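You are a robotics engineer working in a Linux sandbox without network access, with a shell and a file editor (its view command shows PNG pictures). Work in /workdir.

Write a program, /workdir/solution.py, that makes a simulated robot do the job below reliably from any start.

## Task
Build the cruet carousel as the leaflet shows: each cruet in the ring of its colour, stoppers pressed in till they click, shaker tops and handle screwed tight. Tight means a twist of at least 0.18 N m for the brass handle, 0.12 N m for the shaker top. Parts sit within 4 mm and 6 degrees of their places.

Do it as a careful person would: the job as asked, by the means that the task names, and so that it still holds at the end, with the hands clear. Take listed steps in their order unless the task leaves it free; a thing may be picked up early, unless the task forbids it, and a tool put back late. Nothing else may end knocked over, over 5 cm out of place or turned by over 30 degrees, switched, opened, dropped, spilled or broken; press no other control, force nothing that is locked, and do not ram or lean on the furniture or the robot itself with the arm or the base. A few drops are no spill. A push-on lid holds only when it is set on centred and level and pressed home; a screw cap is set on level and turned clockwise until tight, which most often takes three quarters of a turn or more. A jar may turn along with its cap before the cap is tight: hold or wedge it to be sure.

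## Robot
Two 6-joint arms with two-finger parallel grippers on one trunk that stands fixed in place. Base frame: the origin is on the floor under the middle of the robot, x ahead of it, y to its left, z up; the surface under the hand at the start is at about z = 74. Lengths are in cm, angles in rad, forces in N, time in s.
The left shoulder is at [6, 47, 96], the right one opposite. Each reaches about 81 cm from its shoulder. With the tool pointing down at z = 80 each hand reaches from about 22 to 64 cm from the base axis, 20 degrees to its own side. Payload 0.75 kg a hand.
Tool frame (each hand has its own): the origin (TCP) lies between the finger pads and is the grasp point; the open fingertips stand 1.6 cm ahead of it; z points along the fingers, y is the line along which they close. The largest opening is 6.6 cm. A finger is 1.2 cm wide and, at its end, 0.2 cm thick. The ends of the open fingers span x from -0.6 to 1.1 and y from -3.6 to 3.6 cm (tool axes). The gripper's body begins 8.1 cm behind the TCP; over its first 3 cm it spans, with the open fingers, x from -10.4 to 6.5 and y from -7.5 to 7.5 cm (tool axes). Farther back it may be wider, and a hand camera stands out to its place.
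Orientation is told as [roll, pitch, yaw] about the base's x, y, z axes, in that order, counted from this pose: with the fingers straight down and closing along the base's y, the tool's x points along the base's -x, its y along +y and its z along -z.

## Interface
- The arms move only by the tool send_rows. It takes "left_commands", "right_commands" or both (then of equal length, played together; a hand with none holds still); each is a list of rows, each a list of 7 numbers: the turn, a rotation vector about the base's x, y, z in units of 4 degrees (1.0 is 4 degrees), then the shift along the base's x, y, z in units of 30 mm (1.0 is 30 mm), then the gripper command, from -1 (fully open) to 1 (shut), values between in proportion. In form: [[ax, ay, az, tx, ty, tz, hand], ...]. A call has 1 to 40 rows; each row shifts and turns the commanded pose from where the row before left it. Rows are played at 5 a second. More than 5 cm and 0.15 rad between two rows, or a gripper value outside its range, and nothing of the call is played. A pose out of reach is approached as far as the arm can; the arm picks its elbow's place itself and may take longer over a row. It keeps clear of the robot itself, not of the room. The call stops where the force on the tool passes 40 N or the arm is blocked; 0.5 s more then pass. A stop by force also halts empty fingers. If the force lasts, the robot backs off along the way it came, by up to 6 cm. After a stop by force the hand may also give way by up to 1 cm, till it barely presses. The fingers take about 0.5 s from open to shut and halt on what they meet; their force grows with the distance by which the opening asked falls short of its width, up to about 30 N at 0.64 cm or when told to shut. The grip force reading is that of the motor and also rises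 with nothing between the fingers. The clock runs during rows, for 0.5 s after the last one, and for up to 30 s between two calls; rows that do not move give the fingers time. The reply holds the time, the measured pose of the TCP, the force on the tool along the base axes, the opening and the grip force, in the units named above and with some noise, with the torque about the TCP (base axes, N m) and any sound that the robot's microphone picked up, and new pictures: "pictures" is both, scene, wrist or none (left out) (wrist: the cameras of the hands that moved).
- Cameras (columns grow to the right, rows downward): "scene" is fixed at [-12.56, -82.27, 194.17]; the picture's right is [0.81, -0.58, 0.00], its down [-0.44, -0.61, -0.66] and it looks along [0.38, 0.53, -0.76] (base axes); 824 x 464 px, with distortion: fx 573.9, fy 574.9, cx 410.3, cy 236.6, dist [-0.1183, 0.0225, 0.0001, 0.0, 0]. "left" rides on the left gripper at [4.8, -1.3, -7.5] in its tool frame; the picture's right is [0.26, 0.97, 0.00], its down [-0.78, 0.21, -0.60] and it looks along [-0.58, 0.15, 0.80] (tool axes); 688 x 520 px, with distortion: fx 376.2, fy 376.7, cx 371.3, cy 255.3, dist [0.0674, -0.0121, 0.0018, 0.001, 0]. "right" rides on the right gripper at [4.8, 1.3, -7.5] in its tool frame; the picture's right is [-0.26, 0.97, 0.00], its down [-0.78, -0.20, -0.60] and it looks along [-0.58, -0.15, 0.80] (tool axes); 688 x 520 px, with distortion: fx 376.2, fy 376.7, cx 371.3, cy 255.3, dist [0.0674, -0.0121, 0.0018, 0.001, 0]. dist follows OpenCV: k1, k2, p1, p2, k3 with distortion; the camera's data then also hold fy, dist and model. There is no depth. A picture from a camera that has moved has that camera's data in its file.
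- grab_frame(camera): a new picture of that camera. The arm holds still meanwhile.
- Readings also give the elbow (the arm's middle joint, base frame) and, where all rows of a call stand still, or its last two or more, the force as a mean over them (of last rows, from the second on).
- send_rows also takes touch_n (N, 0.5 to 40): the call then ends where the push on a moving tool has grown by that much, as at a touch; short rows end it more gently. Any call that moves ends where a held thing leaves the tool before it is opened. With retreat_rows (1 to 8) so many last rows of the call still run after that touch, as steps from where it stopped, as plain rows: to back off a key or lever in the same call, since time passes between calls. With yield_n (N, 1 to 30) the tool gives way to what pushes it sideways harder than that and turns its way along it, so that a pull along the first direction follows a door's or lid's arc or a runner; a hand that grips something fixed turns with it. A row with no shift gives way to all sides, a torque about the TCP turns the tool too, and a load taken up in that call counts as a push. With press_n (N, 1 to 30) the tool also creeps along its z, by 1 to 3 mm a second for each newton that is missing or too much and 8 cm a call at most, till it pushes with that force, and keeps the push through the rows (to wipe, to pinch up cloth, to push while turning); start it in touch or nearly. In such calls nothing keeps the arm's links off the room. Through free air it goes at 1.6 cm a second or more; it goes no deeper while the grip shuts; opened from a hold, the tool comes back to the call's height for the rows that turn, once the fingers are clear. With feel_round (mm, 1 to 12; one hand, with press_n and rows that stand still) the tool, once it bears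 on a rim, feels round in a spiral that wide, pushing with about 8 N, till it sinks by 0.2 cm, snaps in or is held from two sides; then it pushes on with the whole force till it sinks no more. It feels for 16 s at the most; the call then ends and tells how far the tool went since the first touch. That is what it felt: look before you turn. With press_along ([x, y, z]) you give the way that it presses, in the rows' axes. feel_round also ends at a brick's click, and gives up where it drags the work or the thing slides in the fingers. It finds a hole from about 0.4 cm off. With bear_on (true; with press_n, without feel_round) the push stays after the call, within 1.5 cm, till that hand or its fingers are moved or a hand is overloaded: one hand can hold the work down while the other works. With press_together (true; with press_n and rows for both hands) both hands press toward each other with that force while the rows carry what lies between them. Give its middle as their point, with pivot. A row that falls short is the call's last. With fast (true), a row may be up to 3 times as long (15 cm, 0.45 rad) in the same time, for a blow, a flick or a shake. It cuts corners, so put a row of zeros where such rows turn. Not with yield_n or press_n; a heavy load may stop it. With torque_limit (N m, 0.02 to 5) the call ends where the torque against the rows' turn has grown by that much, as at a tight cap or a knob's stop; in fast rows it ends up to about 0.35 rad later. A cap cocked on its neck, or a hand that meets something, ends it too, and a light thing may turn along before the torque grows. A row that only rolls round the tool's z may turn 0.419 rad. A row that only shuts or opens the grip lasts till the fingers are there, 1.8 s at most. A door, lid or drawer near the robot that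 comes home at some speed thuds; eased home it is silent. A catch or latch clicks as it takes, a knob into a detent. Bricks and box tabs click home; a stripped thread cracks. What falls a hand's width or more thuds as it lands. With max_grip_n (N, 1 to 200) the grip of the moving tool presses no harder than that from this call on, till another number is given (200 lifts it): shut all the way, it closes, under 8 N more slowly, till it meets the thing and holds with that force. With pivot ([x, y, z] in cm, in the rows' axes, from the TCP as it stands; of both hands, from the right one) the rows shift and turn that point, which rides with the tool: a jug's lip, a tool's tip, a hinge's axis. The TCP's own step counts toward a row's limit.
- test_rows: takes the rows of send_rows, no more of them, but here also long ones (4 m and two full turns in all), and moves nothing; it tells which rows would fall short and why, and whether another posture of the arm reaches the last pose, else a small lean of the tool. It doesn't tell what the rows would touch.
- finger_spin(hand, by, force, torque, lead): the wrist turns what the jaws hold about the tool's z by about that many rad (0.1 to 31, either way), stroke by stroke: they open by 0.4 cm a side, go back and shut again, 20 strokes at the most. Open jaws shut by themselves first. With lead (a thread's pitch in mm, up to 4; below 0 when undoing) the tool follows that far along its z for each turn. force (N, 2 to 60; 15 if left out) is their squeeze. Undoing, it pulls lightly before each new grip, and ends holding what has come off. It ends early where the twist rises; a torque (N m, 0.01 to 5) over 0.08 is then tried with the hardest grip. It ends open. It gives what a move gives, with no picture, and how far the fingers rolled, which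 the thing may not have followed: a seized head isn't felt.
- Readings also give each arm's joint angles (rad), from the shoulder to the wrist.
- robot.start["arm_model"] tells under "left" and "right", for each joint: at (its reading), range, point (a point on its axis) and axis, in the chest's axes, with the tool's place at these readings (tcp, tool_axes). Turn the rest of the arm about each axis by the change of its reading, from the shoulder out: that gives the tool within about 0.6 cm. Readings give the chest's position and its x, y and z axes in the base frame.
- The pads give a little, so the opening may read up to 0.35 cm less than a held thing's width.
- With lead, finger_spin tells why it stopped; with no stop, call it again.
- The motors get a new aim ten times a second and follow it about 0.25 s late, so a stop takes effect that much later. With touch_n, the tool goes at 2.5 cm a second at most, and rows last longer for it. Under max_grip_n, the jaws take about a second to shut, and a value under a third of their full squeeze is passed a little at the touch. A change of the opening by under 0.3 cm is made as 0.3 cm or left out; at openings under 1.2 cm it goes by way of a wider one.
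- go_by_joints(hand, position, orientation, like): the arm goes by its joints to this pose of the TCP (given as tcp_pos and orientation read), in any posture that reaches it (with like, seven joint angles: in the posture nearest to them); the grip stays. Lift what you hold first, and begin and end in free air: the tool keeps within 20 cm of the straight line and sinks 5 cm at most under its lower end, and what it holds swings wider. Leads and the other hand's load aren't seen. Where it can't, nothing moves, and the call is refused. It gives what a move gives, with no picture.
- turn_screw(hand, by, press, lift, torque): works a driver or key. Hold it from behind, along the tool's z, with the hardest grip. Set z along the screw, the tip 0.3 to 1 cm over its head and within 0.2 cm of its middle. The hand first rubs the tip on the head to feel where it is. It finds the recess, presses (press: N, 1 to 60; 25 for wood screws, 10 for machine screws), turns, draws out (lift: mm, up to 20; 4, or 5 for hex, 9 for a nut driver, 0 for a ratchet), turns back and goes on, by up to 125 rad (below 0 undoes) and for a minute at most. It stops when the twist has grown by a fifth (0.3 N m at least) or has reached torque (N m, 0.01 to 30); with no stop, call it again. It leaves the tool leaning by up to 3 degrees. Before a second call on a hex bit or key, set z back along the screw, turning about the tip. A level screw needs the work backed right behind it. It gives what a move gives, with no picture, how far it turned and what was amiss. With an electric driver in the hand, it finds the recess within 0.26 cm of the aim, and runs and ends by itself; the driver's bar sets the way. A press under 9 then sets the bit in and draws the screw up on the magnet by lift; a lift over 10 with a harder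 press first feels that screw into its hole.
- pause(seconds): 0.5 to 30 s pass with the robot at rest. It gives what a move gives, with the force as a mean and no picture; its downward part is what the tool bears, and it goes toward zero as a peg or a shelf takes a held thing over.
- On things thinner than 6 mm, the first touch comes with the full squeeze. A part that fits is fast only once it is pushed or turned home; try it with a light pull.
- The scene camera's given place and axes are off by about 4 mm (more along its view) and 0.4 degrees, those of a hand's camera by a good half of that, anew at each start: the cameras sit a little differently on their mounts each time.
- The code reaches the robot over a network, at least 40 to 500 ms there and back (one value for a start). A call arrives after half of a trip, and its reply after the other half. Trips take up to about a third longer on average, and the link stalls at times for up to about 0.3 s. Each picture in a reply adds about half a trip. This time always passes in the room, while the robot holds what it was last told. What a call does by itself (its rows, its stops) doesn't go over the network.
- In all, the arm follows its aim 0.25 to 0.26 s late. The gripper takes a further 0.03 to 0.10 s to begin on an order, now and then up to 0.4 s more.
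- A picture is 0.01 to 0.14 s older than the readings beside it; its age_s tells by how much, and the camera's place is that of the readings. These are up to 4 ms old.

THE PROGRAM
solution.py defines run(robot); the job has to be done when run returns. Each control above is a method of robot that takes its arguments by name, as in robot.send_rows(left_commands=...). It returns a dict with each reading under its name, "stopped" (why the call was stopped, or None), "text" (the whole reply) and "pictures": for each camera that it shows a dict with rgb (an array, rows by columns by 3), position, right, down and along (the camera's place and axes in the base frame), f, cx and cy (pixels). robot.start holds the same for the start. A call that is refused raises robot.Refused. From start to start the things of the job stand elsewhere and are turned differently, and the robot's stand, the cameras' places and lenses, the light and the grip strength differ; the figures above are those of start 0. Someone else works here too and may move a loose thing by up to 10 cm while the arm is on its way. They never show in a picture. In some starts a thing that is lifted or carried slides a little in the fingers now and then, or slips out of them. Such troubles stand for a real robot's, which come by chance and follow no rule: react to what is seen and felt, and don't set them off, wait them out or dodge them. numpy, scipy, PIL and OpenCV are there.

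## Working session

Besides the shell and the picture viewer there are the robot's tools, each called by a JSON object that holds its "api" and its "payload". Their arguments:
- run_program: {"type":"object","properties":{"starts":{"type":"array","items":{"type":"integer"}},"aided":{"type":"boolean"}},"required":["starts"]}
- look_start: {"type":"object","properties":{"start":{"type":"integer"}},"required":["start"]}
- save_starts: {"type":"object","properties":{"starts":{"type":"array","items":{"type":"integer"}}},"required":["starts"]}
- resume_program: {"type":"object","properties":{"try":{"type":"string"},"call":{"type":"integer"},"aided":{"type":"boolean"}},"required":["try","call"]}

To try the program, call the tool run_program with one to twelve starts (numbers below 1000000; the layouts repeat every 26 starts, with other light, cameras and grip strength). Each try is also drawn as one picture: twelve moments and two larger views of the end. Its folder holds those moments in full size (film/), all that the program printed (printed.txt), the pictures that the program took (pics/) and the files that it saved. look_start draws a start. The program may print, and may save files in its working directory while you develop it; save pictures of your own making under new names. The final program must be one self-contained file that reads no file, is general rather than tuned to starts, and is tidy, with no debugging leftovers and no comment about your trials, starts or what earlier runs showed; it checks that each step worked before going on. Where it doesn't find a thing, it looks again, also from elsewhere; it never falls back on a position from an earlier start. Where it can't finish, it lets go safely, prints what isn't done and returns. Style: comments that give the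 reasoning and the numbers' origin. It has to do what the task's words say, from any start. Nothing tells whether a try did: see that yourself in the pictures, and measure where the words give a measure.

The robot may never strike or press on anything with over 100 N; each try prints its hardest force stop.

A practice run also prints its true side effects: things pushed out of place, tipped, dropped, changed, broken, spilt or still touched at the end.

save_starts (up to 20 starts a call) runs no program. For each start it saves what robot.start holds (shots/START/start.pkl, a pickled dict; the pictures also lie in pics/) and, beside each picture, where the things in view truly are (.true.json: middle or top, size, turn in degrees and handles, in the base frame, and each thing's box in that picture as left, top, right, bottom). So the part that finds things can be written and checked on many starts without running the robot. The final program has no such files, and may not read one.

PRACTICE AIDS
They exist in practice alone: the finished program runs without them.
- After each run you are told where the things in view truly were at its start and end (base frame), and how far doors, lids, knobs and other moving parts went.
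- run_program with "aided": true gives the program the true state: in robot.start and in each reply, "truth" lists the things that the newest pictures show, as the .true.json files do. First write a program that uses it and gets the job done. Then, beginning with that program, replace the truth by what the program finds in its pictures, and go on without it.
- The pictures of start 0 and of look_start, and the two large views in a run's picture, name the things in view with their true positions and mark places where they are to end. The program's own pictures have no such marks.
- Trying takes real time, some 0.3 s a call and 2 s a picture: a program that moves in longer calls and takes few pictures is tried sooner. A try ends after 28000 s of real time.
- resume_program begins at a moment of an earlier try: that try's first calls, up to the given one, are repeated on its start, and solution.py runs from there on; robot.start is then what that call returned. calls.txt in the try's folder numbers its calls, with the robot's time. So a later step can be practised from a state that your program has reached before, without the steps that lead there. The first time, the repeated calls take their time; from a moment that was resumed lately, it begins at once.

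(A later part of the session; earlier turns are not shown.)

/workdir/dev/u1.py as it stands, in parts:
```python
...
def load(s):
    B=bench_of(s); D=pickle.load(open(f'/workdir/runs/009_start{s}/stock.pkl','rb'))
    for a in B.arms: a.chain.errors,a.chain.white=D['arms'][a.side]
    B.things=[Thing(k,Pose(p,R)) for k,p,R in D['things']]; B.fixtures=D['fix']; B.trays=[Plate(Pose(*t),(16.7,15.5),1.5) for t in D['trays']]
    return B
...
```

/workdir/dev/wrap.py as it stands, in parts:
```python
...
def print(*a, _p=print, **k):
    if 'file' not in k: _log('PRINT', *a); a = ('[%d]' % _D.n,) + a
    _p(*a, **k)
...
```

```bash
cd /workdir; cat src/j_scout.py src/e_parts.py src/h_plan.py
```

```text
# Where the left camera looks (x, y on the table), from how far, and the hand's yaw and lean; the right
# one does the mirror image. Each place shows from several sides, and the wrist's postures differ
# enough to tell the joints' errors apart.
SURVEY = [(40, 46, 30, 0.0, -0.1), (57, 47, 31, 0.4, 0.15), (53, 33, 31, 0.9, 0.35), (37, 24, 28, 0.5, -0.2),
          (63, 27, 33, -0.2, 0.25), (36, 36, 28, -0.6, -0.25), (46, 28, 29, -1.0, 0.0), (52, 18, 31, -1.5, 0.35),
          (64, 6, 42, -0.5, 0.6), (49, 4, 31, -0.8, 0.25), (36, 6, 31, -1.1, 0.1), (58, 14, 36, 0.0, 0.4)]
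AREA = np.array([[18.0, -68.0], [84.0, 66.0]])  # all of the table that the hands can work on
DECKS = {"foot": 1.55, "cage": 1.0, "platter": 1.0}  # the discs, and how thick they are
# Shares of a part's edges that show: chance gives up to a third, and never close to a half.
LIKELY, SURE = 0.35, 0.45


class Scout:
    """Finds the parts, and what else stands on the table."""

    def __init__(self, bench):
        self.bench = bench
        self.lost_at = None  # where a part went missing last
        self.looks = 0

    def survey(self):
        """Pictures of the whole table. The hands go through their stations in opposite order, so they never meet."""
        arms, views = self.bench.arms, []
        for stations in zip(SURVEY, SURVEY[::-1]):
            rows = {}
            for arm, (x, y, distance, yaw, lean) in zip(arms, stations):
                goal = arm.facing(np.array([x, arm.sign * y, TABLE]), distance, arm.sign * yaw, lean)
                rows[arm] = arm.rows_for(arm.path_through([arm.must_reach(goal)], 4.5))
            stopped = self.bench.link.send(rows)
            if stopped:
                raise Trouble(stopped)
            views += [arm.look() for arm in arms]
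        return views

    def take_stock(self):
        """Calibrates the arms and notes what is on the table."""
        bench, chains, views = self.bench, [arm.chain for arm in self.bench.arms], self.survey()
        bench.forget()
        for chain in chains:
            pixels = [view.smooth[::6, ::6].reshape(-1, 3) for view in views if view.chain is chain]
            chain.white = np.percentile(np.concatenate(pixels), 98, axis=0)
        tracks = feature_tracks(views)
        calibrate(views, chains, tracks)
        self.find_decks(views, chains, tracks)
        self.find_trays(Chart(views, *AREA, 0.2))
        self.find_bystanders(tracks[4])
        for tray in bench.trays:  # now that it is known where they are, their corners get a look from above
            views = views + self.views_around(tray.pose.p, [(-10, 8), (11, 9), (11, -9), (-10, -8)], 31.0)
        chart = self.chart_of_table(views)
        # Those that are hardest to mistake go first, and bar their places to the others.
        for kind in ("chilli", "salt", "pepper", "soy", "vinegar", "handle", "lid", "top", "collar", "stopper", "ball"):
            self.spot(chart, kind, COUNTS[kind])
        sharp = [thing for thing in bench.things if thing.upright() and thing.kind in (*DECKS, *CRUETS, "collar")]
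        calibrate(views, chains, tracks, sharp, 4)
        for thing in bench.things:
            fit([([thing], (0.1, 0.1, 0, 0, 0, 0.02))], views, bench.things, (2,))

    def find_deck(self, chart, kind, level):
        """Finds a disc while heights are unsure by a centimetre, as they are if the stand slopes by a degree."""
        things, free, shares = self.bench.things, self.free(chart, 5.0), {}
        for off in (0.0, -0.7, 0.7):
            for trial in candidates(chart, kind, Pose(UP * (level + off)), free, 1 if off else 2):
                scan([trial], np.outer(np.arange(-0.6, 0.6, 0.05), [0, 0, 1, 0, 0, 0]), chart.views, things)
                shares.update(fit([([trial], (0.5, 0.5, 0.3, 0.02, 0.02, 0.05))], chart.views, things, (6, 4, 3)))
        if not shares:
            raise Trouble("the %s was not found" % kind)
        return max(shares, key=shares.get)

    def find_decks(self, views, chains, tracks):
        """Finds the discs, and by them the table's height and slope, of which the features tell nothing."""
        things, chart, rises = self.bench.things, Chart(views, *AREA, 0.15), []
        for kind, level in zip(DECKS, (TABLE, TRAY, TRAY)):
            things.append(self.find_deck(chart, kind, level))
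            rises.append(level - things[-1].pose.p[2])
        for thing, rise in zip(things, rises):
            thing.pose = Pose(thing.pose.p + UP * rise, turn(UP * thing.pose.yaw()))
        tracks[4][:, 2] += np.median(rises)
        for chain in chains:
            chain.errors[14] += np.median(rises)
        for _ in range(6):  # edges draw the solution along by only a few pixels at a time
            before = np.array([thing.pose.p for thing in things])
            calibrate(views, chains, tracks, things, 5)
            if np.abs([thing.pose.p for thing in things] - before).max() < 0.02:
                break

    def find_trays(self, chart):
        """The trays lie to the left and the right, the strip that holds the balls in the left one."""
        bench, points = self.bench, chart.points(0.0)
        for sign in (1.0, -1.0):
            score, tray = find_plate(chart, (16.7, 15.5), 1.5, 75.2, sign * points[..., 1] > 12.0)
            if score < 0.3:
                raise Trouble("the trays were not found")
            bench.trays.append(tray)
            floor = np.array([(x, y, 0.0) for x in np.linspace(-14, 14, 8) for y in np.linspace(-13, 13, 8)])
            bench.add_fixtures(tray.pose.apply(floor), 3.0, TRAY)
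            bench.add_fixtures(tray.border(0.4, 0.25)[0], 0.35, 75.25)  # the walls are 4 mm thick
        score, strip = find_plate(chart, (1.6, 13.5), 0.0, 75.05, bench.trays[0].outside(points) < 0)
        if score > 0.5:
            bench.add_fixtures(strip.pose.apply(np.outer(np.linspace(-12.3, 12.3, 25), [0, 1, 0])), 1.65, 75.05)

    def find_bystanders(self, points):
        """Makes obstacles of the leaflet and whatever else carries clusters of features above the table."""
        bench = self.bench
        strange = (points[:, 2] > 76.0) & (points[:, 0] > 30.0) & (points[:, 0] < 95.0)
        for tray in bench.trays:
            strange &= tray.outside(points) > 1.0
        for thing in bench.things:
            strange &= thing.away(points) > thing.radius + 2.0
        points = points[strange]
        points = points[cKDTree(points).query_ball_point(points, 2.5, return_length=True) >= 5]
        points = points[np.argsort(-points[:, 2])]
        points = points[np.unique(np.round(points[:, :2] / 2.0), axis=0, return_index=True)[1]]
        bench.add_fixtures(points, 2.0, points[:, 2] + 1.5)

    def free(self, chart, radius, *left_out):
        """The chart's places at which a part of this radius would not overlap a known one."""
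        free = np.ones((len(chart.xs), len(chart.ys)), bool)
        for thing in self.bench.things:
            if thing not in left_out:
                x, y, _ = thing.middle()
                free &= np.hypot(chart.xs[:, None] - x, chart.ys - y) > thing.radius + radius - 0.6
        return free

    def grounds(self, chart, radius, on_decks):
        """The levels that a part may rest on, the likeliest first, each with its free places."""
        points, free = chart.points(0.0), self.free(chart, radius)
        outside = np.min([tray.outside(points) for tray in self.bench.trays], axis=0)
        grounds = [(TRAY, free & (outside < 0.5 - radius)), (TABLE, free & (outside > radius - 0.5))]
        discs = [thing for thing in self.bench.things if thing.kind in DECKS]
        for disc in discs if on_decks else ():
            places = self.free(chart, radius, *discs) & (disc.away(points) < disc.radius)
            grounds.append((disc.pose.p[2] + DECKS[disc.kind], places))
        return [(level, places) for level, places in grounds if places.any()]

    def looks_right(self, thing, views):
        """Whether a thing has its kind's colour, and not rather that of a kind with the same shape."""
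        if thing.kind not in COLOURS:
            return True
        colours = thing.colours(views, self.bench.things)
        gaps = {kind: colour_gap(colours, kind) for kind in COLOURS if KINDS[kind] is thing.pieces and len(colours)}
        return bool(gaps) and gaps[thing.kind] == min(gaps.values()) < 0.6

    def spot(self, chart, kind, count, on_decks=False):
        """Adds up to count things of a kind that the chart shows and that are not yet known; returns them."""
        bench, shares = self.bench, {}
        radius = KINDS[kind][0][0].radius
        for rest, (level, free) in itertools.product(rests(kind), self.grounds(chart, radius, on_decks)):
            for thing in candidates(chart, kind, rest.shifted(UP * level), free, count + 3):
                # A lying one's yaw is known to 8 degrees only.
                reaches = (4, 2, 2) if thing.upright() else (8, 5, 3, 2, 2)
                share = fit([([thing], (0.2, 0.2, 0, 0, 0, 0.2))], chart.views, bench.things, reaches)[thing]
                rivals = [t for t in shares if t.away(thing.middle()) < 1.5 * radius]
                # A scrap of edge proves nothing: a single view of the smallest part has some 25 points.
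                if (share > max([LIKELY] + [shares[t] for t in rivals]) and self.looks_right(thing, chart.views)
                        and sum(len(thing.outline(view, bench.things)[0]) for view in chart.views) > 20):
                    shares = {**{t: s for t, s in shares.items() if t not in rivals}, thing: share}
            if sum(share > SURE for share in shares.values()) >= count:
                break
        found = sorted(shares, key=shares.get, reverse=True)[:count]
        bench.things += found
        return found

    def chart_of_table(self, views):
        middles = np.array([tray.pose.p[:2] for tray in self.bench.trays])
        return Chart(views, middles.min(axis=0) - 24.0, middles.max(axis=0) + 22.0)

    def views_around(self, point, offsets, distance=28.0):
        """Pictures from above of the places at these offsets from a point.

        The yaw goes on by the golden section from picture to picture, so a second look never repeats the first.
        """
        views = []
        for x, y in offsets:
            place = np.array([point[0] + x, point[1] + y, TRAY])
            views += self.bench.view_of(place, distance, 1.3 * (self.looks * 0.382 % 1 - 0.5))
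            self.looks += 1
        return views

    def searches(self, near):
        """Charts from new pictures: of the surroundings of a place, if one is given, then of the whole table."""
        views = []
        if near is not None:
            views += self.views_around(near, [(4, 0), (-4, 6), (-4, -6), (-9, 0)])
            yield Chart(views, near[:2] - 16.0, near[:2] + 16.0)
        left, right = (tray.pose.p for tray in self.bench.trays)
        for middle in (left, (left + right) / 2, right):
            views += self.views_around(middle, [(7, 8), (-13, 8), (-4, 0), (-13, -8), (7, -8)])
        yield self.chart_of_table(views)

    def miss(self, thing):
        self.bench.things.remove(thing)
        self.lost_at = thing.middle()

    def find(self, kinds):
        """Searches for one more part for each entry of a list of kinds."""
        for chart in self.searches(self.lost_at) if kinds else ():
            kinds = [kind for kind in kinds if not self.spot(chart, kind, 1, on_decks=True)]
            if not kinds:
                break


TABLE = 74.0  # from the robot's description
TRAY = 74.5  # the trays' floors are 5 mm thick
POCKET_CIRCLE, RING_CIRCLE = 4.6, 6.8


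def _one(*args, **kwargs):
    return [(Shape(*args, **kwargs), np.zeros(3))]


def _around(shape, radius, count):
    return [(shape, radius * heading(2 * math.pi * k / count)) for k in range(count)]


# The kit's parts (cm), measured by fitting these sections to close views from several sides.
_SHAKER = _one([(0, 0), (1.82, 0), (2.0, 0.25), (2.0, 4.23), (1.4, 4.66), (1.4, 6.0), (1.03, 6.0), (1.03, 4.6),
                (0, 4.6)], rims=[1, 3, 4, 5, 6])
_BOTTLE = _one([(0, 0), (1.8, 0), (2.0, 0.27), (1.98, 4.88), (1.08, 6.27), (1.08, 7.62), (0.65, 7.62), (0.65, 6.2),
                (0, 6.2)], rims=[1, 4, 5, 6])
KINDS = {
    "foot": _one([(0, 0), (8.5, 0), (8.5, 1.0), (8.02, 1.55), (5.32, 1.55), (3.89, 1.55), (0.6, 1.55), (0.6, 6.7),
                  (0.5, 6.88), (0.4, 6.88), (0.4, 9.0), (0.28, 9.15), (0, 9.15)], rims=[1, 2, 3, 4, 5, 6, 8, 11]),
    "cage": _one([(0.65, 0), (6.1, 0), (6.1, 1.0), (1.4, 1.0), (1.4, 1.87), (0.65, 1.87)])
    + _around(Shape([(1.06, 0), (1.2, 0), (1.2, 1.0), (1.06, 1.0)], rims=[3], limbs=False, solid=False),
              POCKET_CIRCLE, 6),
    "ball": [(Sphere(1.0), np.zeros(3))],
    "platter": _one([(0.65, 0), (9.8, 0), (9.8, 0.87), (9.65, 1.0), (1.69, 1.0), (1.69, 3.22), (0.68, 3.22)],
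                    rims=[1, 2, 4, 5, 6])
    + _around(Shape([(0, 1.0), (2.42, 1.0), (2.42, 1.8), (2.32, 1.8), (2.13, 1.58), (2.13, 1.03), (0, 1.03)],
                    rims=[1, 2, 4, 5]), RING_CIRCLE, 5),
    "collar": _one([(0.45, 0), (1.4, 0), (1.4, 0.8), (0.52, 0.8)]),
    "handle": _one([(0, 0), (1.26, 0), (1.26, 1.59), (0.55, 2.09), (0.55, 4.3), (1.27, 4.61), (1.27, 5.81),
                    (0.78, 6.33), (0, 6.33)]),
    "pepper": _SHAKER,
    "salt": _SHAKER,
    "chilli": _one([(0, 0), (1.85, 0), (2.0, 0.22), (2.0, 4.8), (1.64, 4.8), (1.64, 0.8), (0, 0.8)], rims=[1, 3, 4]),
    "vinegar": _BOTTLE,
    "soy": _BOTTLE,
    "lid": _one([(0, 0), (1.5, 0), (1.5, 0.68), (2.0, 0.68), (2.0, 0.98), (0.69, 1.42), (0.69, 2.58), (0.5, 2.8),
                 (0, 2.8)]),
    "stopper": _one([(0, 0), (0.5, 0), (0.63, 0.15), (0.63, 0.9), (1.1, 0.9), (1.1, 2.2), (0.8, 2.58), (0, 2.58)],
                    rims=[1, 4, 6]),
    "top": _one([(1.43, 0), (1.66, 0), (1.66, 1.56), (0, 1.56), (0, 1.38), (1.43, 1.38)]),
}

COUNTS = {**dict.fromkeys(KINDS, 1), "ball": 6, "stopper": 2, "top": 2}
CRUETS = ("soy", "vinegar", "chilli", "salt", "pepper")

# Colours as shares of white. A cruet's is the mean of its own and that of its ring, which is lit from above.
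COLOURS = {"soy": (0.15, 0.15, 0.14), "vinegar": (0.5, 0.16, 0.13), "chilli": (0.24, 0.41, 0.3),
           "salt": (0.68, 0.68, 0.66), "pepper": (0.17, 0.25, 0.4), "lid": (0.3, 0.5, 0.36),
           "handle": (0.4, 0.27, 0.06), "collar": (0.55, 0.42, 0.11), "stopper": (0.72, 0.7, 0.66),
           "top": (0.55, 0.55, 0.53), "ball": (0.42, 0.38, 0.32)}


def colour_gap(colours, kind):
    """How unlike a kind the median of some colours is: by hue, and less by brightness, which shade changes."""
    r, g, b = np.log((np.median(colours, axis=0) + 0.03) / (np.array(COLOURS[kind]) + 0.03))
    return math.hypot(r - g, b - g, 0.5 * g)


# Per kind: the width gripped, the lowest height on the part that a fingertip may come to, and the
# height at which it is best gripped (cm above its underside).
GRIPS = {
    "foot": (1.2, 2.0, 3.4),
    "cage": (2.8, 1.15, 1.5),
    "ball": (2.0, 0.7, 1.0),
    "platter": (3.38, 1.3, 2.4),
    "collar": (2.8, 0.13, 0.5),
    "handle": (2.5, 4.2, 5.25),
    "pepper": (4.0, 2.0, 3.3),
    "salt": (4.0, 2.0, 3.3),
    "chilli": (4.0, 2.2, 3.5),
    "vinegar": (4.0, 2.4, 3.7),
    "soy": (4.0, 2.4, 3.7),
    "lid": (1.38, 1.45, 2.05),
    "stopper": (2.2, 1.1, 1.7),
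    "top": (3.32, 0.3, 0.9),
}


def grip_pose(kind, lean, x=PAD_X):
    """The tool's pose in a part's own axes when it holds the part with this lean, at x across the pads."""
    _, lowest, best = GRIPS[kind]
    corner = 0.6 * abs(math.sin(lean))  # a leaning fingertip dips by half its width
    depth = float(np.clip((best - lowest - corner) / math.cos(lean), 0.2, TIP_Z))
    R = attitude(0.0, lean)
    return Pose(UP * (lowest + corner + depth * math.cos(lean)) - R @ [x, 0.0, TIP_Z - depth], R)


def side_grip(kind, lean):
    """Like grip_pose, for turning a part over: the fingertips keep 2 mm off the ground, whether it lies or stands."""
    width, _, best = GRIPS[kind]
    sine, cosine = abs(math.sin(lean)), math.cos(lean)
    height = best - 0.15
    below = height if cosine > 0 else KINDS[kind][0][0].height - height
    lying = (width / 2 - 0.2 - 0.6 * abs(cosine)) / sine
    standing = (below - 0.2 - 0.6 * sine) / max(abs(cosine), 0.01)
    depth = min(TIP_Z, lying, standing)
    R = attitude(0.0, lean)
    return Pose(UP * height - R @ [PAD_X, 0.0, TIP_Z - max(depth, 0.2)], R)


def gap(points, posts, above=1.0):
    """The least distance from points to posts (x, y, radius, top); height over a post counts above times."""
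    low, high = points.min(axis=0), points.max(axis=0)
    grown = posts[:, 2:3] + 3.0
    posts = posts[((posts[:, :2] > low[:2] - grown) & (posts[:, :2] < high[:2] + grown)).all(axis=1)
                  & (posts[:, 3] > low[2] - 3.0)]
    if not len(posts):
        return 3.0
    points = points[points[:, 2] < posts[:, 3].max() + 3.0]
    beside = np.hypot(points[:, :1] - posts[:, 0], points[:, 1:2] - posts[:, 1]) - posts[:, 2]
    over = (points[:, 2:] - posts[:, 3]) * above
    return min(3.0, float(np.where((beside > 0) & (over > 0), np.hypot(beside, over), np.maximum(beside, over)).min()))


def hand_gap(pose, openings, posts, own=None):
    """How clear of the posts the hand is at these openings; of the gripped part's own, only its body has to be.

    Fingertips may come close above a surface: heights are well known, and a touch there does no harm.
    """
    body = gap(pose.apply(BODY_POINTS), posts if own is None else np.r_[posts, own])
    fingers = np.concatenate([finger_points(opening) for opening in openings])
    return min(gap(pose.apply(fingers), posts, above=6.0), body - 0.4)


def frames_at(point, axis=UP):
    """The axes that a part at point, along axis, can be given for gripping it, as it is round.

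    For one that stands they differ in yaw. Round one that lies the fingers have to close level,
    which leaves two.
    """
    if abs(axis[2]) > 0.94:
        axis, ys = UP * np.sign(axis[2]), [heading(math.pi / 2 + k * math.pi / 12) for k in range(24)]
    else:
        ys = [sign * unit(np.cross(UP, axis)) for sign in (1.0, -1.0)]
    return [Pose(point, np.c_[np.cross(y, axis), y, axis]) for y in ys]


def frames_of(thing):
    return frames_at(thing.pose.p, thing.pose.R[:, 2])


def best_stance(arm, frames, grip, openings, posts, own, rise):
    """Among a part's frames the one in which the hand is best off: (merit, frame).

    The hand has to reach it, also rise higher up, and to keep clear on the way down.
    """
    best = (-math.inf, None)
    for frame in frames:
        pose = frame @ grip
        left = min(arm.reach_left(pose), arm.reach_left(pose.shifted(UP * rise)))
        q = arm.joints_for(pose) if left > 0 else None
        if q is None:
            continue
        # Best are postures near the plain one, which leave the wrist room to turn either way.
        merit = 0.04 * min(left, 6.0) - 0.07 * abs(q[5]) - 0.1 * abs(q[3]) - max(0.0, 0.45 - q[4])
        if merit + 1.0 > best[0]:
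            clear = min(hand_gap(pose.shifted(UP * up), openings, posts, own) for up in (0.0, 2.5))
            merit += min(clear, 0.5) + 0.5 * min(clear, 1.0) + 4.0 * min(clear - 0.25, 0.0)
            best = max(best, (merit, frame), key=lambda b: b[0])
    return best


class Plan:
    """How a part is to be moved: the arm, the grip, the opening, and the part's frames where it is taken and put."""

    def __init__(self, merit=-math.inf, arm=None, grip=None, opening=None, take=None, put=None):
        self.merit, self.arm, self.grip, self.opening, self.take, self.put = merit, arm, grip, opening, take, put

    def sound(self):
        """Whether it is in reach and touches nothing; best_stance gives about 1 for an easy stance."""
        return self.merit > -0.6

    def bearable(self):
        """Whether the hand brushes nothing by more than 2 mm, which is the margin in the posts' sizes."""
        return self.merit > -7.5


def open_for(kind, spare=0.8):
    """The opening on the way down to a part, with so much to spare on each side."""
    return min(GRIPS[kind][0] + 2 * spare, FULL_OPENING)


SPARES = {0.8: 0.0, 0.5: 0.3, 0.3: 0.6}  # where room is short it may be less: what each costs in merit
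RELEASE = 1.0  # the fingers open by this much to let go
```

```bash
cd /workdir/dev; W=170 ./lg 033.95 320 420 | grep -v " fit " | head -150
```

```text
 320 568.9 .approach L miss [-0.9 -0.4 1.3] F [-7. 1.3 3.9] z 80.00
 321 570.5 .push L miss [ 1.1 -1.5 8.4] F [-12.2 1.4 14.7] z 79.20
 324 574.2 == STEP 15 mount a handle cpu 87 MB 298 min 16.1
 324 574.2 >mount handle[50.91 37.82 74.5 ] seat[32.57 -0.7 81.68] plan(2.32 l 0.00)
 324 574.2 >pick handle[50.91 37.82 74.5 ] plan(2.32 l 0.00)
 327 579.7 .push L miss [0. 0.9 1.7] F [0.8 0. 3. ] z 83.80
 328 581.5 .push L miss [-1.2 -0.2 -0.1] F [ 1.2 -0.3 2. ] z 80.80
 329 582.5 .push L miss [-0.9 -0.3 0.3] F [-1.2 0.6 3.1] z 80.30
 330 583.4 .shut w 2.52 grip 33.2
 331 584.4 >insert L seat[32.57 -0.7 81.68] .
 332 586.9 .watch R[ 26.64 -19.42 96.8 ]/0.54
 334 591.8 .approach L miss [2.1 0.1 1.2] F [1.1 0.1 1.3] z 89.97
 336 591.8 .look True hold [ 0.29 -0.01 5.53] tilt 1.3 w 2.52
 337 594.4 .approach L miss [-0.4 -0.8 1.6] F [-0.6 -0.4 1.1] z 89.04
 338 596.2 .approach L miss [-0.4 -0. -2.1] F [0. 1. 0.8] z 89.04
 339 597.1 .push L miss [-0.2 -0.9 6.2] F [0.3 0.5 9.1] z 88.19
 340 599.3 .approach L miss [-0.2 -0.1 3. ] F [ 0.9 -0.7 0.9] z 89.69
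 342 599.3 .look True hold [0.35 0.01 5.53] tilt 0.4 w 2.52
 343 601.8 .approach L miss [-0.5 0.3 -1.8] F [ 0.4 -0.7 2.9] z 89.01
 344 602.9 .push L miss [ 0.3 -0.7 6.5] F [-4.7 7.7 7.9] z 88.16
 345 605.1 .approach L miss [1.4 0.9 0.3] F [ 1.1 -1.3 0.4] z 89.66
 347 605.1 .look True hold [ 0.42 -0.02 5.52] tilt 1.2 w 2.52
 348 607.9 .approach L miss [-0.4 -1. -1.2] F [ 0. -0.4 0.5] z 88.99
 349 609.7 .approach L miss [-2.5 -1.4 1.8] F [0.2 0.1 1.7] z 88.99
 350 611.5 .approach L miss [-0. -0.1 1.2] F [-0.7 0.7 1.4] z 88.99
 351 612.4 .push L miss [ 1.1 -2.5 6.4] F [ 2.9 -5.3 12.5] z 88.14
 352 614.6 .approach L miss [ 2. -0.6 0.1] F [ 1.3 -0.9 1.2] z 89.64
 354 614.6 .look True hold [ 0.66 -0.01 5.14] tilt 3.6 w 2.48
 355 617.5 .approach L miss [-0.4 1.9 1.2] F [-0.9 3.6 6.3] z 88.66
 356 619.2 .approach L miss [ 1.6 -0.3 1.1] F [ 1.1 -1.5 7.8] z 88.66
 357 621.0 .approach L miss [-1.8 -0.5 1. ] F [ 1.9 -4.9 9.8] z 88.66
 358 622.7 .approach L miss [-0. 0.1 1.1] F [ 2.3 -0.9 8.2] z 88.66
 359 623.7 .push L miss [ 2.7 -4.8 9.2] F [ 3.1 -5.9 14.9] z 87.81
 360 625.9 .approach L miss [-0.7 -0.7 -3.6] F [ 0.2 -0.5 0.8] z 89.31
 362 625.9 .look True hold [ 1.49 -0.01 5.04] tilt 9.2 w 2.37
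 363 629.0 .approach L miss [-0.9 1.5 1.6] F [ 0.9 -0.7 1. ] z 88.77
 364 630.8 .approach L miss [ 2.3 0.3 -0.1] F [ 2. -1.9 5.6] z 88.77
 365 632.6 .approach L miss [ 1.8 1. -0.3] F [ 0.5 -0.4 5. ] z 88.77
 366 634.4 .approach L miss [ 0.6 0.4 -0.1] F [0. 1.7 2.2] z 88.77
 367 635.3 .push L miss [ 3.5 -5.4 7.9] F [ 3.4 -4.4 11.3] z 87.92
 368 637.5 .approach L miss [-1.6 -1.3 -0.6] F [ 0.2 -0.8 1.2] z 89.42
 370 637.5 .look True hold [2.24 0.03 4.77] tilt 9.6 w 2.37
 371 640.7 .approach L miss [-0.8 0.6 0.4] F [-0.5 2. 1. ] z 88.76
 372 642.5 .approach L miss [-0.8 -0.4 0.6] F [ 0.1 -0.9 1.1] z 88.76
 373 643.5 .push L miss [ 1.8 -3.9 7.9] F [ 1.8 -3.7 9.2] z 87.91
 374 645.2 .approach L miss [ 1. 0.4 -0.5] F [ 0.8 -0.5 1.7] z 89.41
 376 645.2 .look True hold [2.4 0.03 4.79] tilt 0.9 w 2.37
 377 647.6 .approach L miss [1.2 0.8 0.4] F [ 0.5 -0.3 1.6] z 88.90
 378 649.4 .approach L miss [-1.5 0.9 1.1] F [ 0.9 -0.5 1.6] z 88.90
 379 651.1 .approach L miss [-0.1 0.6 -1. ] F [ 1.8 -1. 1.4] z 88.90
 380 652.1 .push L miss [ 1.7 -1.9 6.3] F [0.5 0.6 7. ] z 88.05
 380 652.1 PRINT Looking again, since the handle does not go in.
 380 652.1 == STEP 16 check cpu 93 MB 298 min 18.8
 380 652.1 >put_back L
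 381 653.0 >put_down L [47.8 28. 74.5]/3.14 .
 383 657.9 .look True hold [2.54 0.01 4.62] tilt 0.9 w 2.37
 384 659.8 .approach L miss [1. 1.3 0.6] F [ 0.9 -0.8 2.8] z 80.36
 385 661.2 .push L miss [ 2.8 -0.8 5.6] F [-5.4 2.6 10. ] z 79.56
 396 676.6 .read_rings ['soy', 'vinegar', 'chilli', 'salt', 'pepper']
 396 676.6 .measure collar True off [-0.1 -0.3 1.1] tilt 2.7
 396 676.6 == STEP 17 mount a handle cpu 94 MB 298 min 19.5
 396 676.6 >mount handle[47.8 27.91 74.5 ] seat[32.55 -0.49 81.68] plan(2.32 l 0.00)
 396 676.6 >pick handle[47.8 27.91 74.5 ] plan(2.32 l 0.00)
 399 682.0 .push L miss [ 1.7 -0.6 1.2] F [ 1. -0.1 2.1] z 83.80
 400 683.8 .push L miss [-1.2 1.2 -0.3] F [ 0.5 -0.4 2.9] z 80.80
 401 684.8 .push L miss [-0.3 0.8 -1.2] F [-4.7 2.7 1.8] z 80.30
 402 685.8 .shut w 2.52 grip 33.1
 403 686.7 >insert L seat[32.55 -0.49 81.68] .
 404 690.2 .watch R[ 20.92 -16.07 97.67]/0.55
 406 694.5 .approach L miss [ 1.2 -3.5 -1.9] F [-0.1 0.1 0.8] z 89.84
 408 694.5 .look True hold [ 0.37 -0.11 5.57] tilt 1.6 w 2.52
 409 697.3 .approach L miss [-1.2 0.3 -1. ] F [ 0.6 -1.5 1.3] z 89.09
 410 699.0 .approach L miss [ 0.1 -1.6 -0.9] F [-2.4 5. -0.5] z 89.09
 411 700.9 .approach L miss [-0.4 -0.6 -0.5] F [-5. 8. -1.2] z 89.09
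 412 701.9 .push L miss [-0. -2.1 4.5] F [ 2.3 -5.2 9.1] z 88.24
 413 704.0 .approach L miss [-0.3 1. 1.2] F [-1.8 3.5 -1.2] z 89.74
 415 704.0 .look True hold [ 0.47 -0.1 5.48] tilt 0.3 w 2.52
 416 706.5 .approach L miss [-0.4 1.3 1. ] F [0.2 0.1 0.9] z 88.86
 417 708.3 .approach L miss [ 1.4 -2. 1.1] F [ 0.3 -1.2 1. ] z 88.86
 418 710.0 .approach L miss [-0.1 -1.4 -1.6] F [-1.8 4.1 1.8] z 88.86
 419 711.8 .approach L miss [0.9 1.1 0.7] F [-0.5 2.6 0.4] z 88.86
 420 713.5 .approach L miss [ 1. -0.5 -0. ] F [ 0.7 -1.2 1.1] z 88.86
```

```bash
cd /workdir/dev; W=170 ./lg 033.95 420 640 | grep -v " fit " | grep -v "\.approach" | head -150; python v.py 4 033.95:336,342,408,484,533
```

```text
 423 718.2 .push L miss [-1. -4. 6.8] F [ 3.2 -7.7 11.4] z 88.01
 426 720.6 .look True hold [ 0.59 -0.03 5.52] tilt 1.1 w 2.52
 429 726.0 .push L miss [ 0.6 -3.1 5.5] F [ 4.3 -8.2 12.2] z 88.11
 432 728.1 .look True hold [0.87 0. 4.99] tilt 5.5 w 2.52
 438 739.5 .push L miss [ 3.4 -4.5 9. ] F [ 2.5 -1.6 14.9] z 87.72
 441 741.7 .look True hold [ 1.55 -0.01 4.89] tilt 9.7 w 2.52
 443 745.9 .push L miss [ 2.1 -1.5 8.1] F [-2.2 4.7 9. ] z 87.81
 446 747.7 .look True hold [ 1.68 -0.02 4.88] tilt 0.4 w 2.52
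 450 755.0 .push L miss [ 2.9 -4.5 9.3] F [ 2.8 -2.1 11.2] z 87.67
 453 756.8 .look True hold [1.8 0.02 4.79] tilt 1.2 w 2.52
 456 762.5 .push L miss [ 2.7 -4.3 8.9] F [ 1.4 -1.1 9.1] z 87.74
 456 762.5 PRINT Looking again, since the handle does not go in.
 456 762.5 == STEP 18 check cpu 100 MB 298 min 22.1
 456 762.5 >put_back L
 457 763.3 >put_down L [41.8 24. 74.5]/3.14 .
 459 767.4 .look True hold [2.08 0.02 5.11] tilt 0.3 w 2.52
 461 770.5 .push L miss [2.1 0.2 2.9] F [-3.1 3.8 6.5] z 79.79
 472 786.4 .measure collar True off [-0.4 -0.2 1.5] tilt 2.0
 472 786.4 == STEP 19 mount a handle cpu 101 MB 298 min 22.8
 472 786.4 >mount handle[41.9 24.01 74.5 ] seat[32.53 -0.47 81.68] plan(2.32 l 0.00)
 472 786.4 >pick handle[41.9 24.01 74.5 ] plan(2.32 l 0.00)
 475 790.6 .push L miss [ 1. -1.1 2.2] F [ 0.6 -1. 2.6] z 83.80
 476 792.5 .push L miss [-0.9 -1.5 -0.9] F [ 0.8 -0.4 2.8] z 80.80
 477 793.7 .push L miss [1.1 0.8 0.2] F [ 0.5 -0.3 3.4] z 80.30
 478 794.6 .shut w 2.52 grip 33.0
 479 795.6 >insert L seat[32.53 -0.47 81.68] .
 480 798.9 .watch R[ 20.77 -16.07 97.69]/0.55
 484 803.7 .look True hold [ 0.3 -0.09 5.71] tilt 2.4 w 2.52
 486 807.2 .push L miss [ 0.3 -3.5 5.2] F [ 1.6 -3.5 9.4] z 88.34
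 489 809.4 .look True hold [ 0.62 -0.1 5.25] tilt 3.7 w 2.52
 491 813.5 .push L miss [ 2. -3.6 9.4] F [ 2.7 -6.3 14.3] z 87.91
 494 815.7 .look True hold [ 1.02 -0.1 5.12] tilt 4.3 w 2.52
 502 830.1 .push L miss [ 2.4 -4.4 8.6] F [ 1.7 -2.5 12.8] z 87.86
 505 832.3 .look False hold [ 1.02 -0.1 5.12] tilt 0.6 w 2.37
 505 832.3 PRINT Looking again, since the handle does not lie in the hand as it should.
 505 832.3 == STEP 20 check cpu 105 MB 298 min 24.1
 505 832.3 >put_back L
 506 834.1 >put_down L [47.8 28. 74.5]/3.14 .
 508 838.5 .look True hold [ 2.45 -0.01 4.75] tilt 16.8 w 2.37
 510 843.0 .push L miss [ 3.1 -1.8 5.7] F [-5.4 2.3 9. ] z 79.64
 521 858.3 .measure collar True off [-0. -0.3 1.4] tilt 2.6
 521 858.3 == STEP 21 mount a handle cpu 106 MB 298 min 24.7
 521 858.3 >mount handle[47.97 27.8 74.5 ] seat[32.54 -0.49 81.68] plan(2.32 l 0.00)
 521 858.3 >pick handle[47.97 27.8 74.5 ] plan(2.32 l 0.00)
 524 863.0 .push L miss [ 0.8 -1.3 2.1] F [-0.3 -1.3 2.8] z 83.80
 525 864.8 .push L miss [-0.4 0.4 0. ] F [ 0.3 -0.4 2.6] z 80.80
 526 866.0 .push L miss [-0.3 1. -0.8] F [-0.8 0.1 2.5] z 80.30
 527 867.0 .shut w 2.37 grip 32.8
 528 867.9 >insert L seat[32.54 -0.49 81.68] .
 529 871.2 .watch R[ 20.67 -16.14 97.43]/0.56
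 533 875.5 .look True hold [ 0.31 -0.07 5.44] tilt 1.7 w 2.37
 536 880.6 .push L miss [-0.6 -0.7 5.7] F [-4.2 9.4 8.5] z 88.08
 539 882.8 .look True hold [ 0.41 -0.09 4.97] tilt 1.3 w 2.37
 542 888.4 .push L miss [ 2.6 -4. 9.8] F [-1.3 2.4 12. ] z 87.64
 545 890.6 .look True hold [ 0.76 -0.05 5. ] tilt 5.0 w 2.37
 547 894.1 .push L miss [ 1.7 -2.9 9.1] F [ 1.6 -3.8 14.1] z 87.68
 550 896.2 .look True hold [1.05 0.02 4.89] tilt 4.3 w 2.37
 552 899.9 .push L miss [ 2.4 -5.1 9.1] F [ 2.6 -5.3 13.1] z 87.65
 555 901.6 .look True hold [1.39 0.07 5.11] tilt 0.6 w 2.37
 558 907.2 .push L miss [ 0.6 -2.2 6.1] F [-3.5 2.9 6.7] z 87.94
 561 909.4 .look True hold [1.38 0.08 5.18] tilt 0.5 w 2.37
 565 916.7 .push L miss [ 2.4 -2.5 5.5] F [ 2.2 -4.1 8.5] z 87.97
 568 918.9 .look True hold [1.71 0.06 4.76] tilt 9.5 w 2.37
 570 923.5 .push L miss [ 2.6 -3.9 9.1] F [ 0.8 0. 10. ] z 87.59
 570 923.5 PRINT Looking again, since the handle does not go in.
 570 923.5 == STEP 22 check cpu 112 MB 298 min 26.6
 570 923.5 >put_back L
 571 924.3 >put_down L [45.8 24. 74.5]/3.14 .
 573 928.3 .look True hold [1.89 0.05 4.62] tilt 1.4 w 2.37
 575 931.7 .push L miss [ 4.5 -3. 6.4] F [-3.4 1.6 9.3] z 79.28
 586 948.1 .measure collar True off [-0.1 -0.5 1.1] tilt 2.1
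 586 948.1 == STEP 23 mount a handle cpu 113 MB 298 min 27.2
 586 948.1 >mount handle[45.95 23.79 74.5 ] seat[32.5 -0.48 81.68] plan(2.33 l 0.00)
 586 948.1 >pick handle[45.95 23.79 74.5 ] plan(2.33 l 0.00)
 588 951.4 >miss handle[45.42 24.22 74.5 ]
 588 951.4 PRINT Looking again, since the handle is not where it was.
 588 951.4 == STEP 24 check cpu 113 MB 298 min 27.2
 598 963.0 .measure handle False off [-0.1 -0.5 7.1] tilt 0.3
 598 963.0 .measure collar True off [-0.2 -0.3 1.1] tilt 2.1
 598 963.0 .measure handle False off [ 0.2 -0.3 -1.6] tilt 0.7
 598 963.0 <review None cpu 8
 598 963.0 == STEP 25 mount a handle cpu 121 MB 298 min 27.7
 607 984.5 >spot v handle 1
 607 984.5 <spot [handle[45.27 24.32 80.83]/180deg] cpu 4
 607 984.5 >set_up handle[45.27 24.32 80.83]/180deg
 607 984.5 >pick handle[45.27 24.32 80.83]/180deg plan(2.13 l 2.36)
 611 996.8 .push L miss [-0.4 0.4 -1.9] F [ 4.4 -0.3 0. ] z 84.00
 612 1000.1 .push L miss [-1.6 -2.1 2.7] F [-3.2 1. 2.4] z 77.00
 613 1001.5 .push L miss [-0.7 -0.5 -1.6] F [-6.9 1.9 2.8] z 76.50
 614 1002.5 .shut w 2.48 grip 32.7
 615 1003.5 >put_down L [44.88 20.97 75.76]/1.57 .
 617 1008.7 .look True hold [-3.17 0. -3.12] tilt 90.0 w 2.48
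 619 1011.9 .push L miss [1.1 0.2 2.5] F [-8. 6.2 8.7] z 75.70
 622 1015.6 == STEP 26 mount a handle cpu 126 MB 298 min 28.8
 622 1015.6 >set_up handle[44.97 20.99 75.76]/90deg
 622 1015.6 >pick handle[44.97 20.99 75.76]/90deg plan(2.12 l 0.78)
 626 1027.2 .push L miss [-1.3 -0.3 1.3] F [-5.5 1.8 2.3] z 80.52
 627 1029.2 .push L miss [-1.5 0.3 -0.1] F [-5.3 1. 3.3] z 77.02
 628 1030.2 .push L miss [-0.6 -1.1 0.2] F [-5.6 0.9 2.8] z 76.52
 629 1031.2 .shut w 2.48 grip 33.0
 630 1032.1 >put_down L [47.8 28. 74.5]/3.14 .
 632 1038.6 .look True hold [-3.05 0.02 4.16] tilt 2.4 w 2.48
 634 1041.9 .push L miss [ 0.1 -2.4 3.7] F [-10. 1.7 6.5] z 79.42
 637 1045.6 == STEP 27 mount a handle cpu 127 MB 298 min 29.4
 637 1045.6 >mount handle[47.93 27.71 74.5 ] seat[32.5 -0.48 81.68] plan(2.32 l 0.00)
 637 1045.6 >pick handle[47.93 27.71 74.5 ] plan(2.32 l 0.00)
 640 1051.0 .push L miss [-1.2 0.5 2.8] F [0.4 0.5 3.2] z 83.80
```

View /workdir/v/a.png

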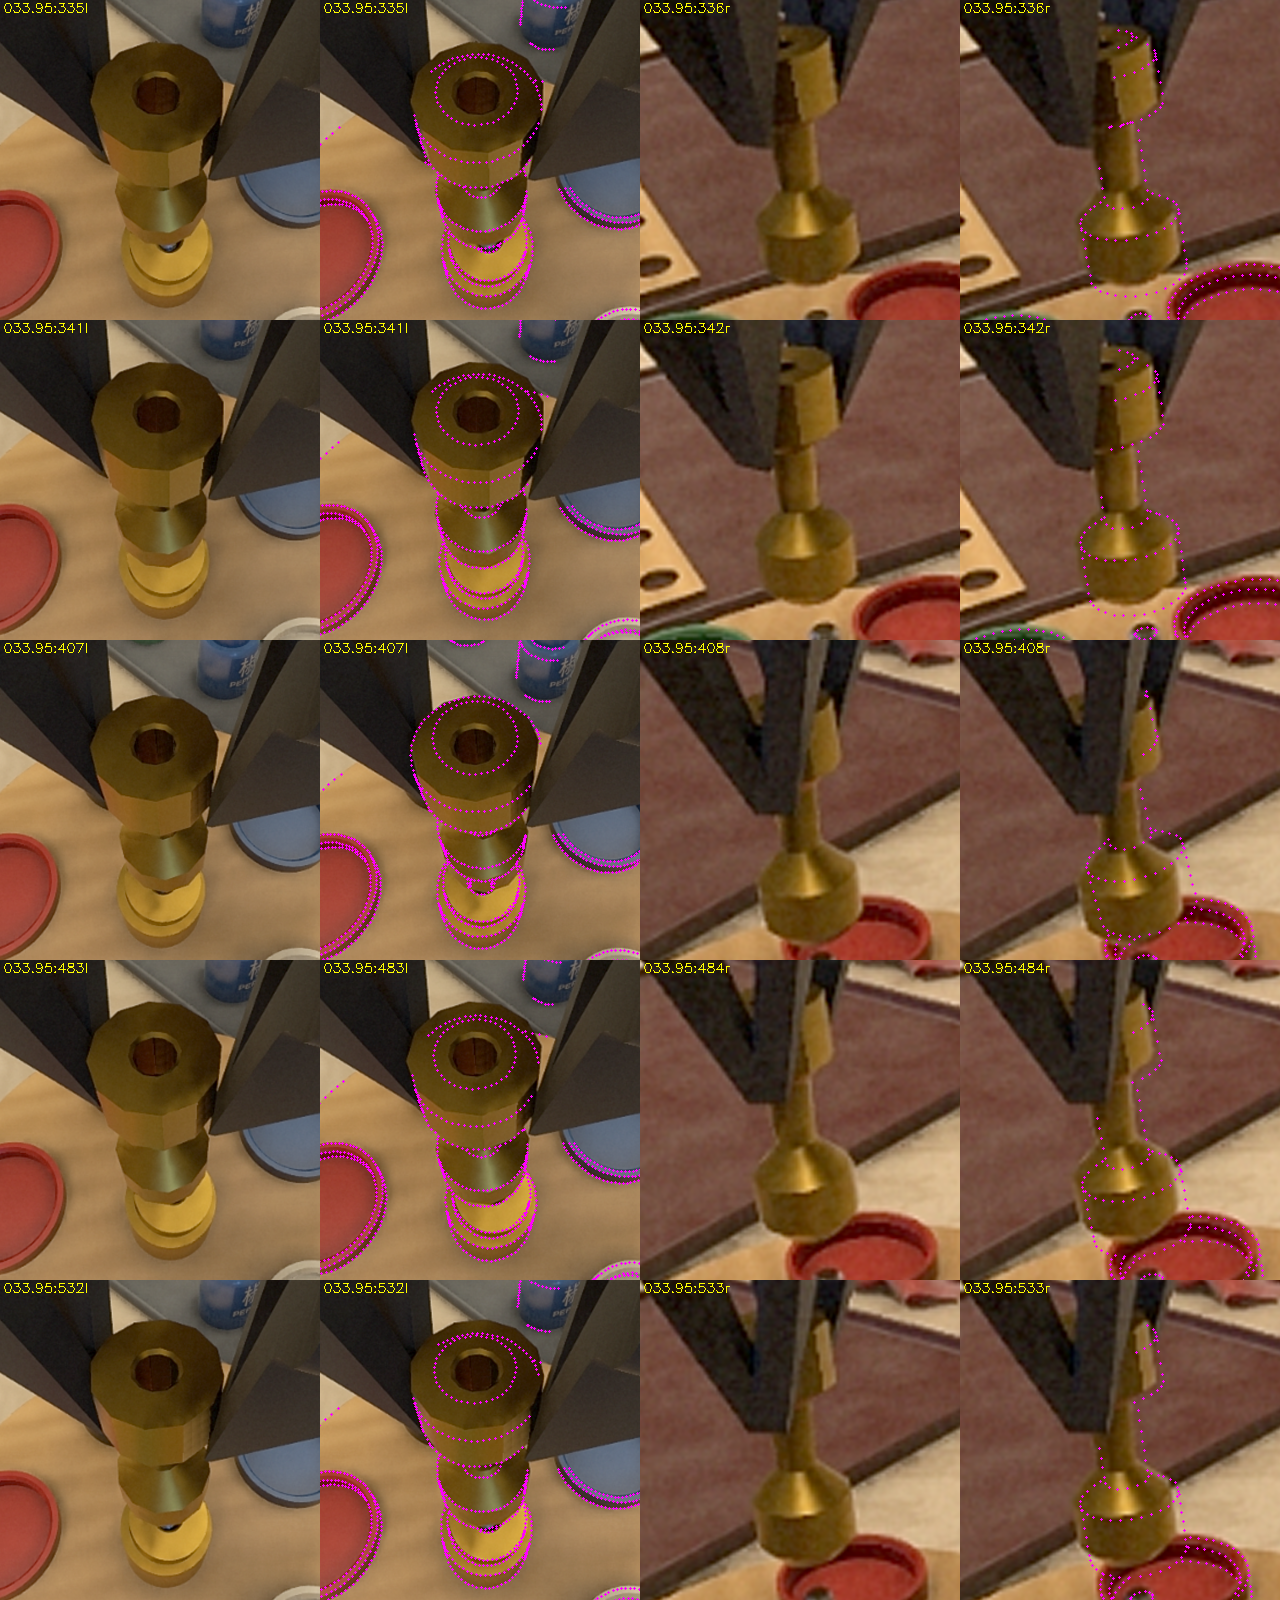

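```bash
cd /workdir/dev; W=170 ./lg 033.95 640 690 | grep -v " fit " | head -50; cat tr.py | head -40; python tr.py 033.95 330 660 handle | head -80
```

```text
 640 1051.0 .push L miss [-1.2 0.5 2.8] F [0.4 0.5 3.2] z 83.80
 641 1052.9 .push L miss [ 0.4 -0.1 -0.9] F [ 1.7 -0.4 2.2] z 80.80
 642 1053.8 .push L miss [-0.9 -0.9 -0.5] F [ 1. -1.1 2.5] z 80.30
 643 1054.8 .shut w 2.48 grip 33.4
 644 1055.8 >insert L seat[32.5 -0.48 81.68] .
 645 1059.2 .watch R[ 26.96 -19.43 96.7 ]/0.54
 647 1063.6 .approach L miss [ 2.4 -0.8 -0. ] F [ 0.6 -1.1 1.1] z 89.85
 649 1063.6 .look True hold [0.3 0.06 5.62] tilt 0.9 w 2.48
 650 1066.1 .approach L miss [-0.3 -0.2 1.1] F [ 1.1 -1.2 1.3] z 89.12
 651 1067.1 .push L miss [-0.5 -0.1 -1. ] F [ 1.7 -3.1 1. ] z 88.27
 652 1067.8 .push L miss [ 0.5 -0.3 2.8] F [ 3. -4.2 10.3] z 87.79
 657 1071.3 .measure handle True off [ 0. -0. 7.6] tilt 0.3
 657 1071.3 == STEP 28 fasten the handle cpu 128 MB 298 min 30.1
 657 1071.3 >screw handle[32.55 -0.71 82.42]
 657 1071.3 >screw_stroke handle[32.55 -0.71 82.42]
 657 1071.3 <screw_stroke stroke(3.20 r handle -5.20 [32.51 -0.74 88.22]/0.00) 
 657 1071.3 >hover_over R handle[32.55 -0.71 82.42] [75] 3.50
 658 1077.2 .watch L[ 13.33 3.35 100.3 ]/0.58
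 661 1082.0 .measure handle True off [ 0.3 -0.2 7.7] tilt 0.2
 661 1082.0 <hover_over [0.06 0.16 0.08] 
 662 1083.6 .push R miss [ 2.1 0.8 -4.1] F [ 7.1 11.1 -0.9] z 91.80
 663 1085.7 .push R miss [0. 0.1 4.5] F [1.6 1.8 2. ] z 88.80
 664 1087.2 .push R miss [-1.1 -0.7 1.2] F [1.1 1.4 2. ] z 88.30
 665 1088.2 .shut w 2.48 grip 33.2
 667 1097.9 .bear R miss [ 0.6 -1.3 0. ] F [5.6 8.7 9.5] n 38 f 2 w 2.48 tw 0.036
 667 1097.9 .turn turned 5.18 surplus 0.00 loose True
 670 1102.2 >screw_stroke handle[32.62 -0.55 82.5 ]
 670 1102.2 <screw_stroke stroke(3.19 r handle -5.20 [32.57 -0.58 88.3 ]/0.00) 
 670 1102.2 >hover_over R handle[32.62 -0.55 82.5 ] [75] 3.50
 670 1102.2 .watch L[ 13.32 3.48 100.49]/0.58
 674 1112.5 .measure handle True off [ 0.5 -0.2 6.8] tilt 0.1
 674 1112.5 <hover_over [-0.05 -0.06 -0.12] 
 675 1114.0 .push R miss [-1.3 0.3 1.2] F [ 6.9 10.6 0.7] z 91.67
 676 1116.4 .push R miss [-1.7 0.1 5. ] F [0.5 1. 2.2] z 88.67
 677 1117.9 .push R miss [ 1.1 -1.9 -2. ] F [-2.2 -3.2 0.5] z 88.17
 678 1118.9 .shut w 2.48 grip 33.0
 680 1129.0 .bear R miss [ 1. -1. -0.3] F [ 4.8 8.6 10.1] n 38 f 2 w 2.48 tw 0.033
 680 1129.0 .turn turned 10.36 surplus 0.00 loose True
 683 1133.2 >screw_stroke handle[32.57 -0.61 82.37]
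 683 1133.2 <screw_stroke stroke(3.20 r handle -5.20 [32.53 -0.63 88.17]/0.00) 
 683 1133.2 >hover_over R handle[32.57 -0.61 82.37] [75] 3.50
 683 1133.2 .watch L[ 13.3 3.5 100.72]/0.58
 687 1144.2 .measure handle True off [ 0.2 -0.1 5.2] tilt 0.2
 687 1144.2 <hover_over [ 0.04 0.04 -0.2 ] 
 688 1145.9 .push R miss [-0.6 -0.4 0.9] F [ 6.6 12.3 -0.5] z 91.47
 689 1148.2 .push R miss [0.1 0.2 4.7] F [-0.6 0.8 1.9] z 88.47
 690 1149.7 .push R miss [ 0.5 -1.5 -4. ] F [-2.4 -5. 1.8] z 87.97
from v import *
R=Run(sys.argv[1].replace('.','_start')); C=R.calls(); a,b=int(sys.argv[2]),int(sys.argv[3]); last=None
for n in range(a,b+1):
    if n in C and C[n][1]=='grab_frame' and C[n][3].get('truth'):
        T=C[n][3]['truth']; T=T['things'] if isinstance(T,dict) else T
        o=' '.join('%s%s/%s'%(t['name'].split()[-1][:4] if 'shaker' not in t['name'].split()[-1] else t['name'][:4],t['centre'],[v for k,v in t.items() if 'turn' in k or 'yaw' in k][0]) for t in T if any(k in t['name'] for k in sys.argv[4:]) and t['centre'][2]>float(os.environ.get('Z',0)))
        if o and o!=last: print(n,o)
        last=o or last
```

```bash
cd /workdir/dev; W=170 ./lg 033.95 0 325 | grep -i "handle\|PRINT" | head -30; ls ../shots | head -40; python - <<'E'
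import json,glob
for s in range(26):
    seen={}
    for f in glob.glob('/workdir/shots/%d/pics/*.true.json'%s):
        T=json.load(open(f)); T=T['things'] if isinstance(T,dict) else T
        for t in T:
            if 'handle' in t['name']: seen=t
    print(s, {k:v for k,v in seen.items() if k not in('box',)})
E
```

```text
 52 86.6 >spot v handle 1
 52 86.6 <spot [handle[51.5 41.94 80.83]/180deg] cpu 12
 295 514.3 == STEP 13 mount a handle cpu 85 MB 298 min 15.0
 295 514.3 >set_up handle[51.5 41.95 80.83]/180deg
 295 514.3 >pick handle[51.5 41.95 80.83]/180deg plan(2.11 l 2.36)
 309 542.7 == STEP 14 mount a handle cpu 86 MB 298 min 15.5
 309 542.7 >set_up handle[50.88 34.95 75.76]/90deg
 309 542.7 >pick handle[50.88 34.95 75.76]/90deg plan(2.12 l 0.78)
 324 574.2 == STEP 15 mount a handle cpu 87 MB 298 min 16.1
 324 574.2 >mount handle[50.91 37.82 74.5 ] seat[32.57 -0.7 81.68] plan(2.32 l 0.00)
 324 574.2 >pick handle[50.91 37.82 74.5 ] plan(2.32 l 0.00)
0
1
10
11
12
13
14
15
16
17
18
19
2
20
21
22
23
24
25
3
4
5
6
7
8
9
0 {}
1 {}
2 {}
3 {}
4 {}
5 {}
6 {}
7 {}
8 {}
9 {}
10 {}
11 {}
12 {}
13 {}
14 {}
15 {}
16 {}
17 {}
18 {}
19 {}
20 {}
21 {}
22 {}
23 {}
24 {}
25 {}
```

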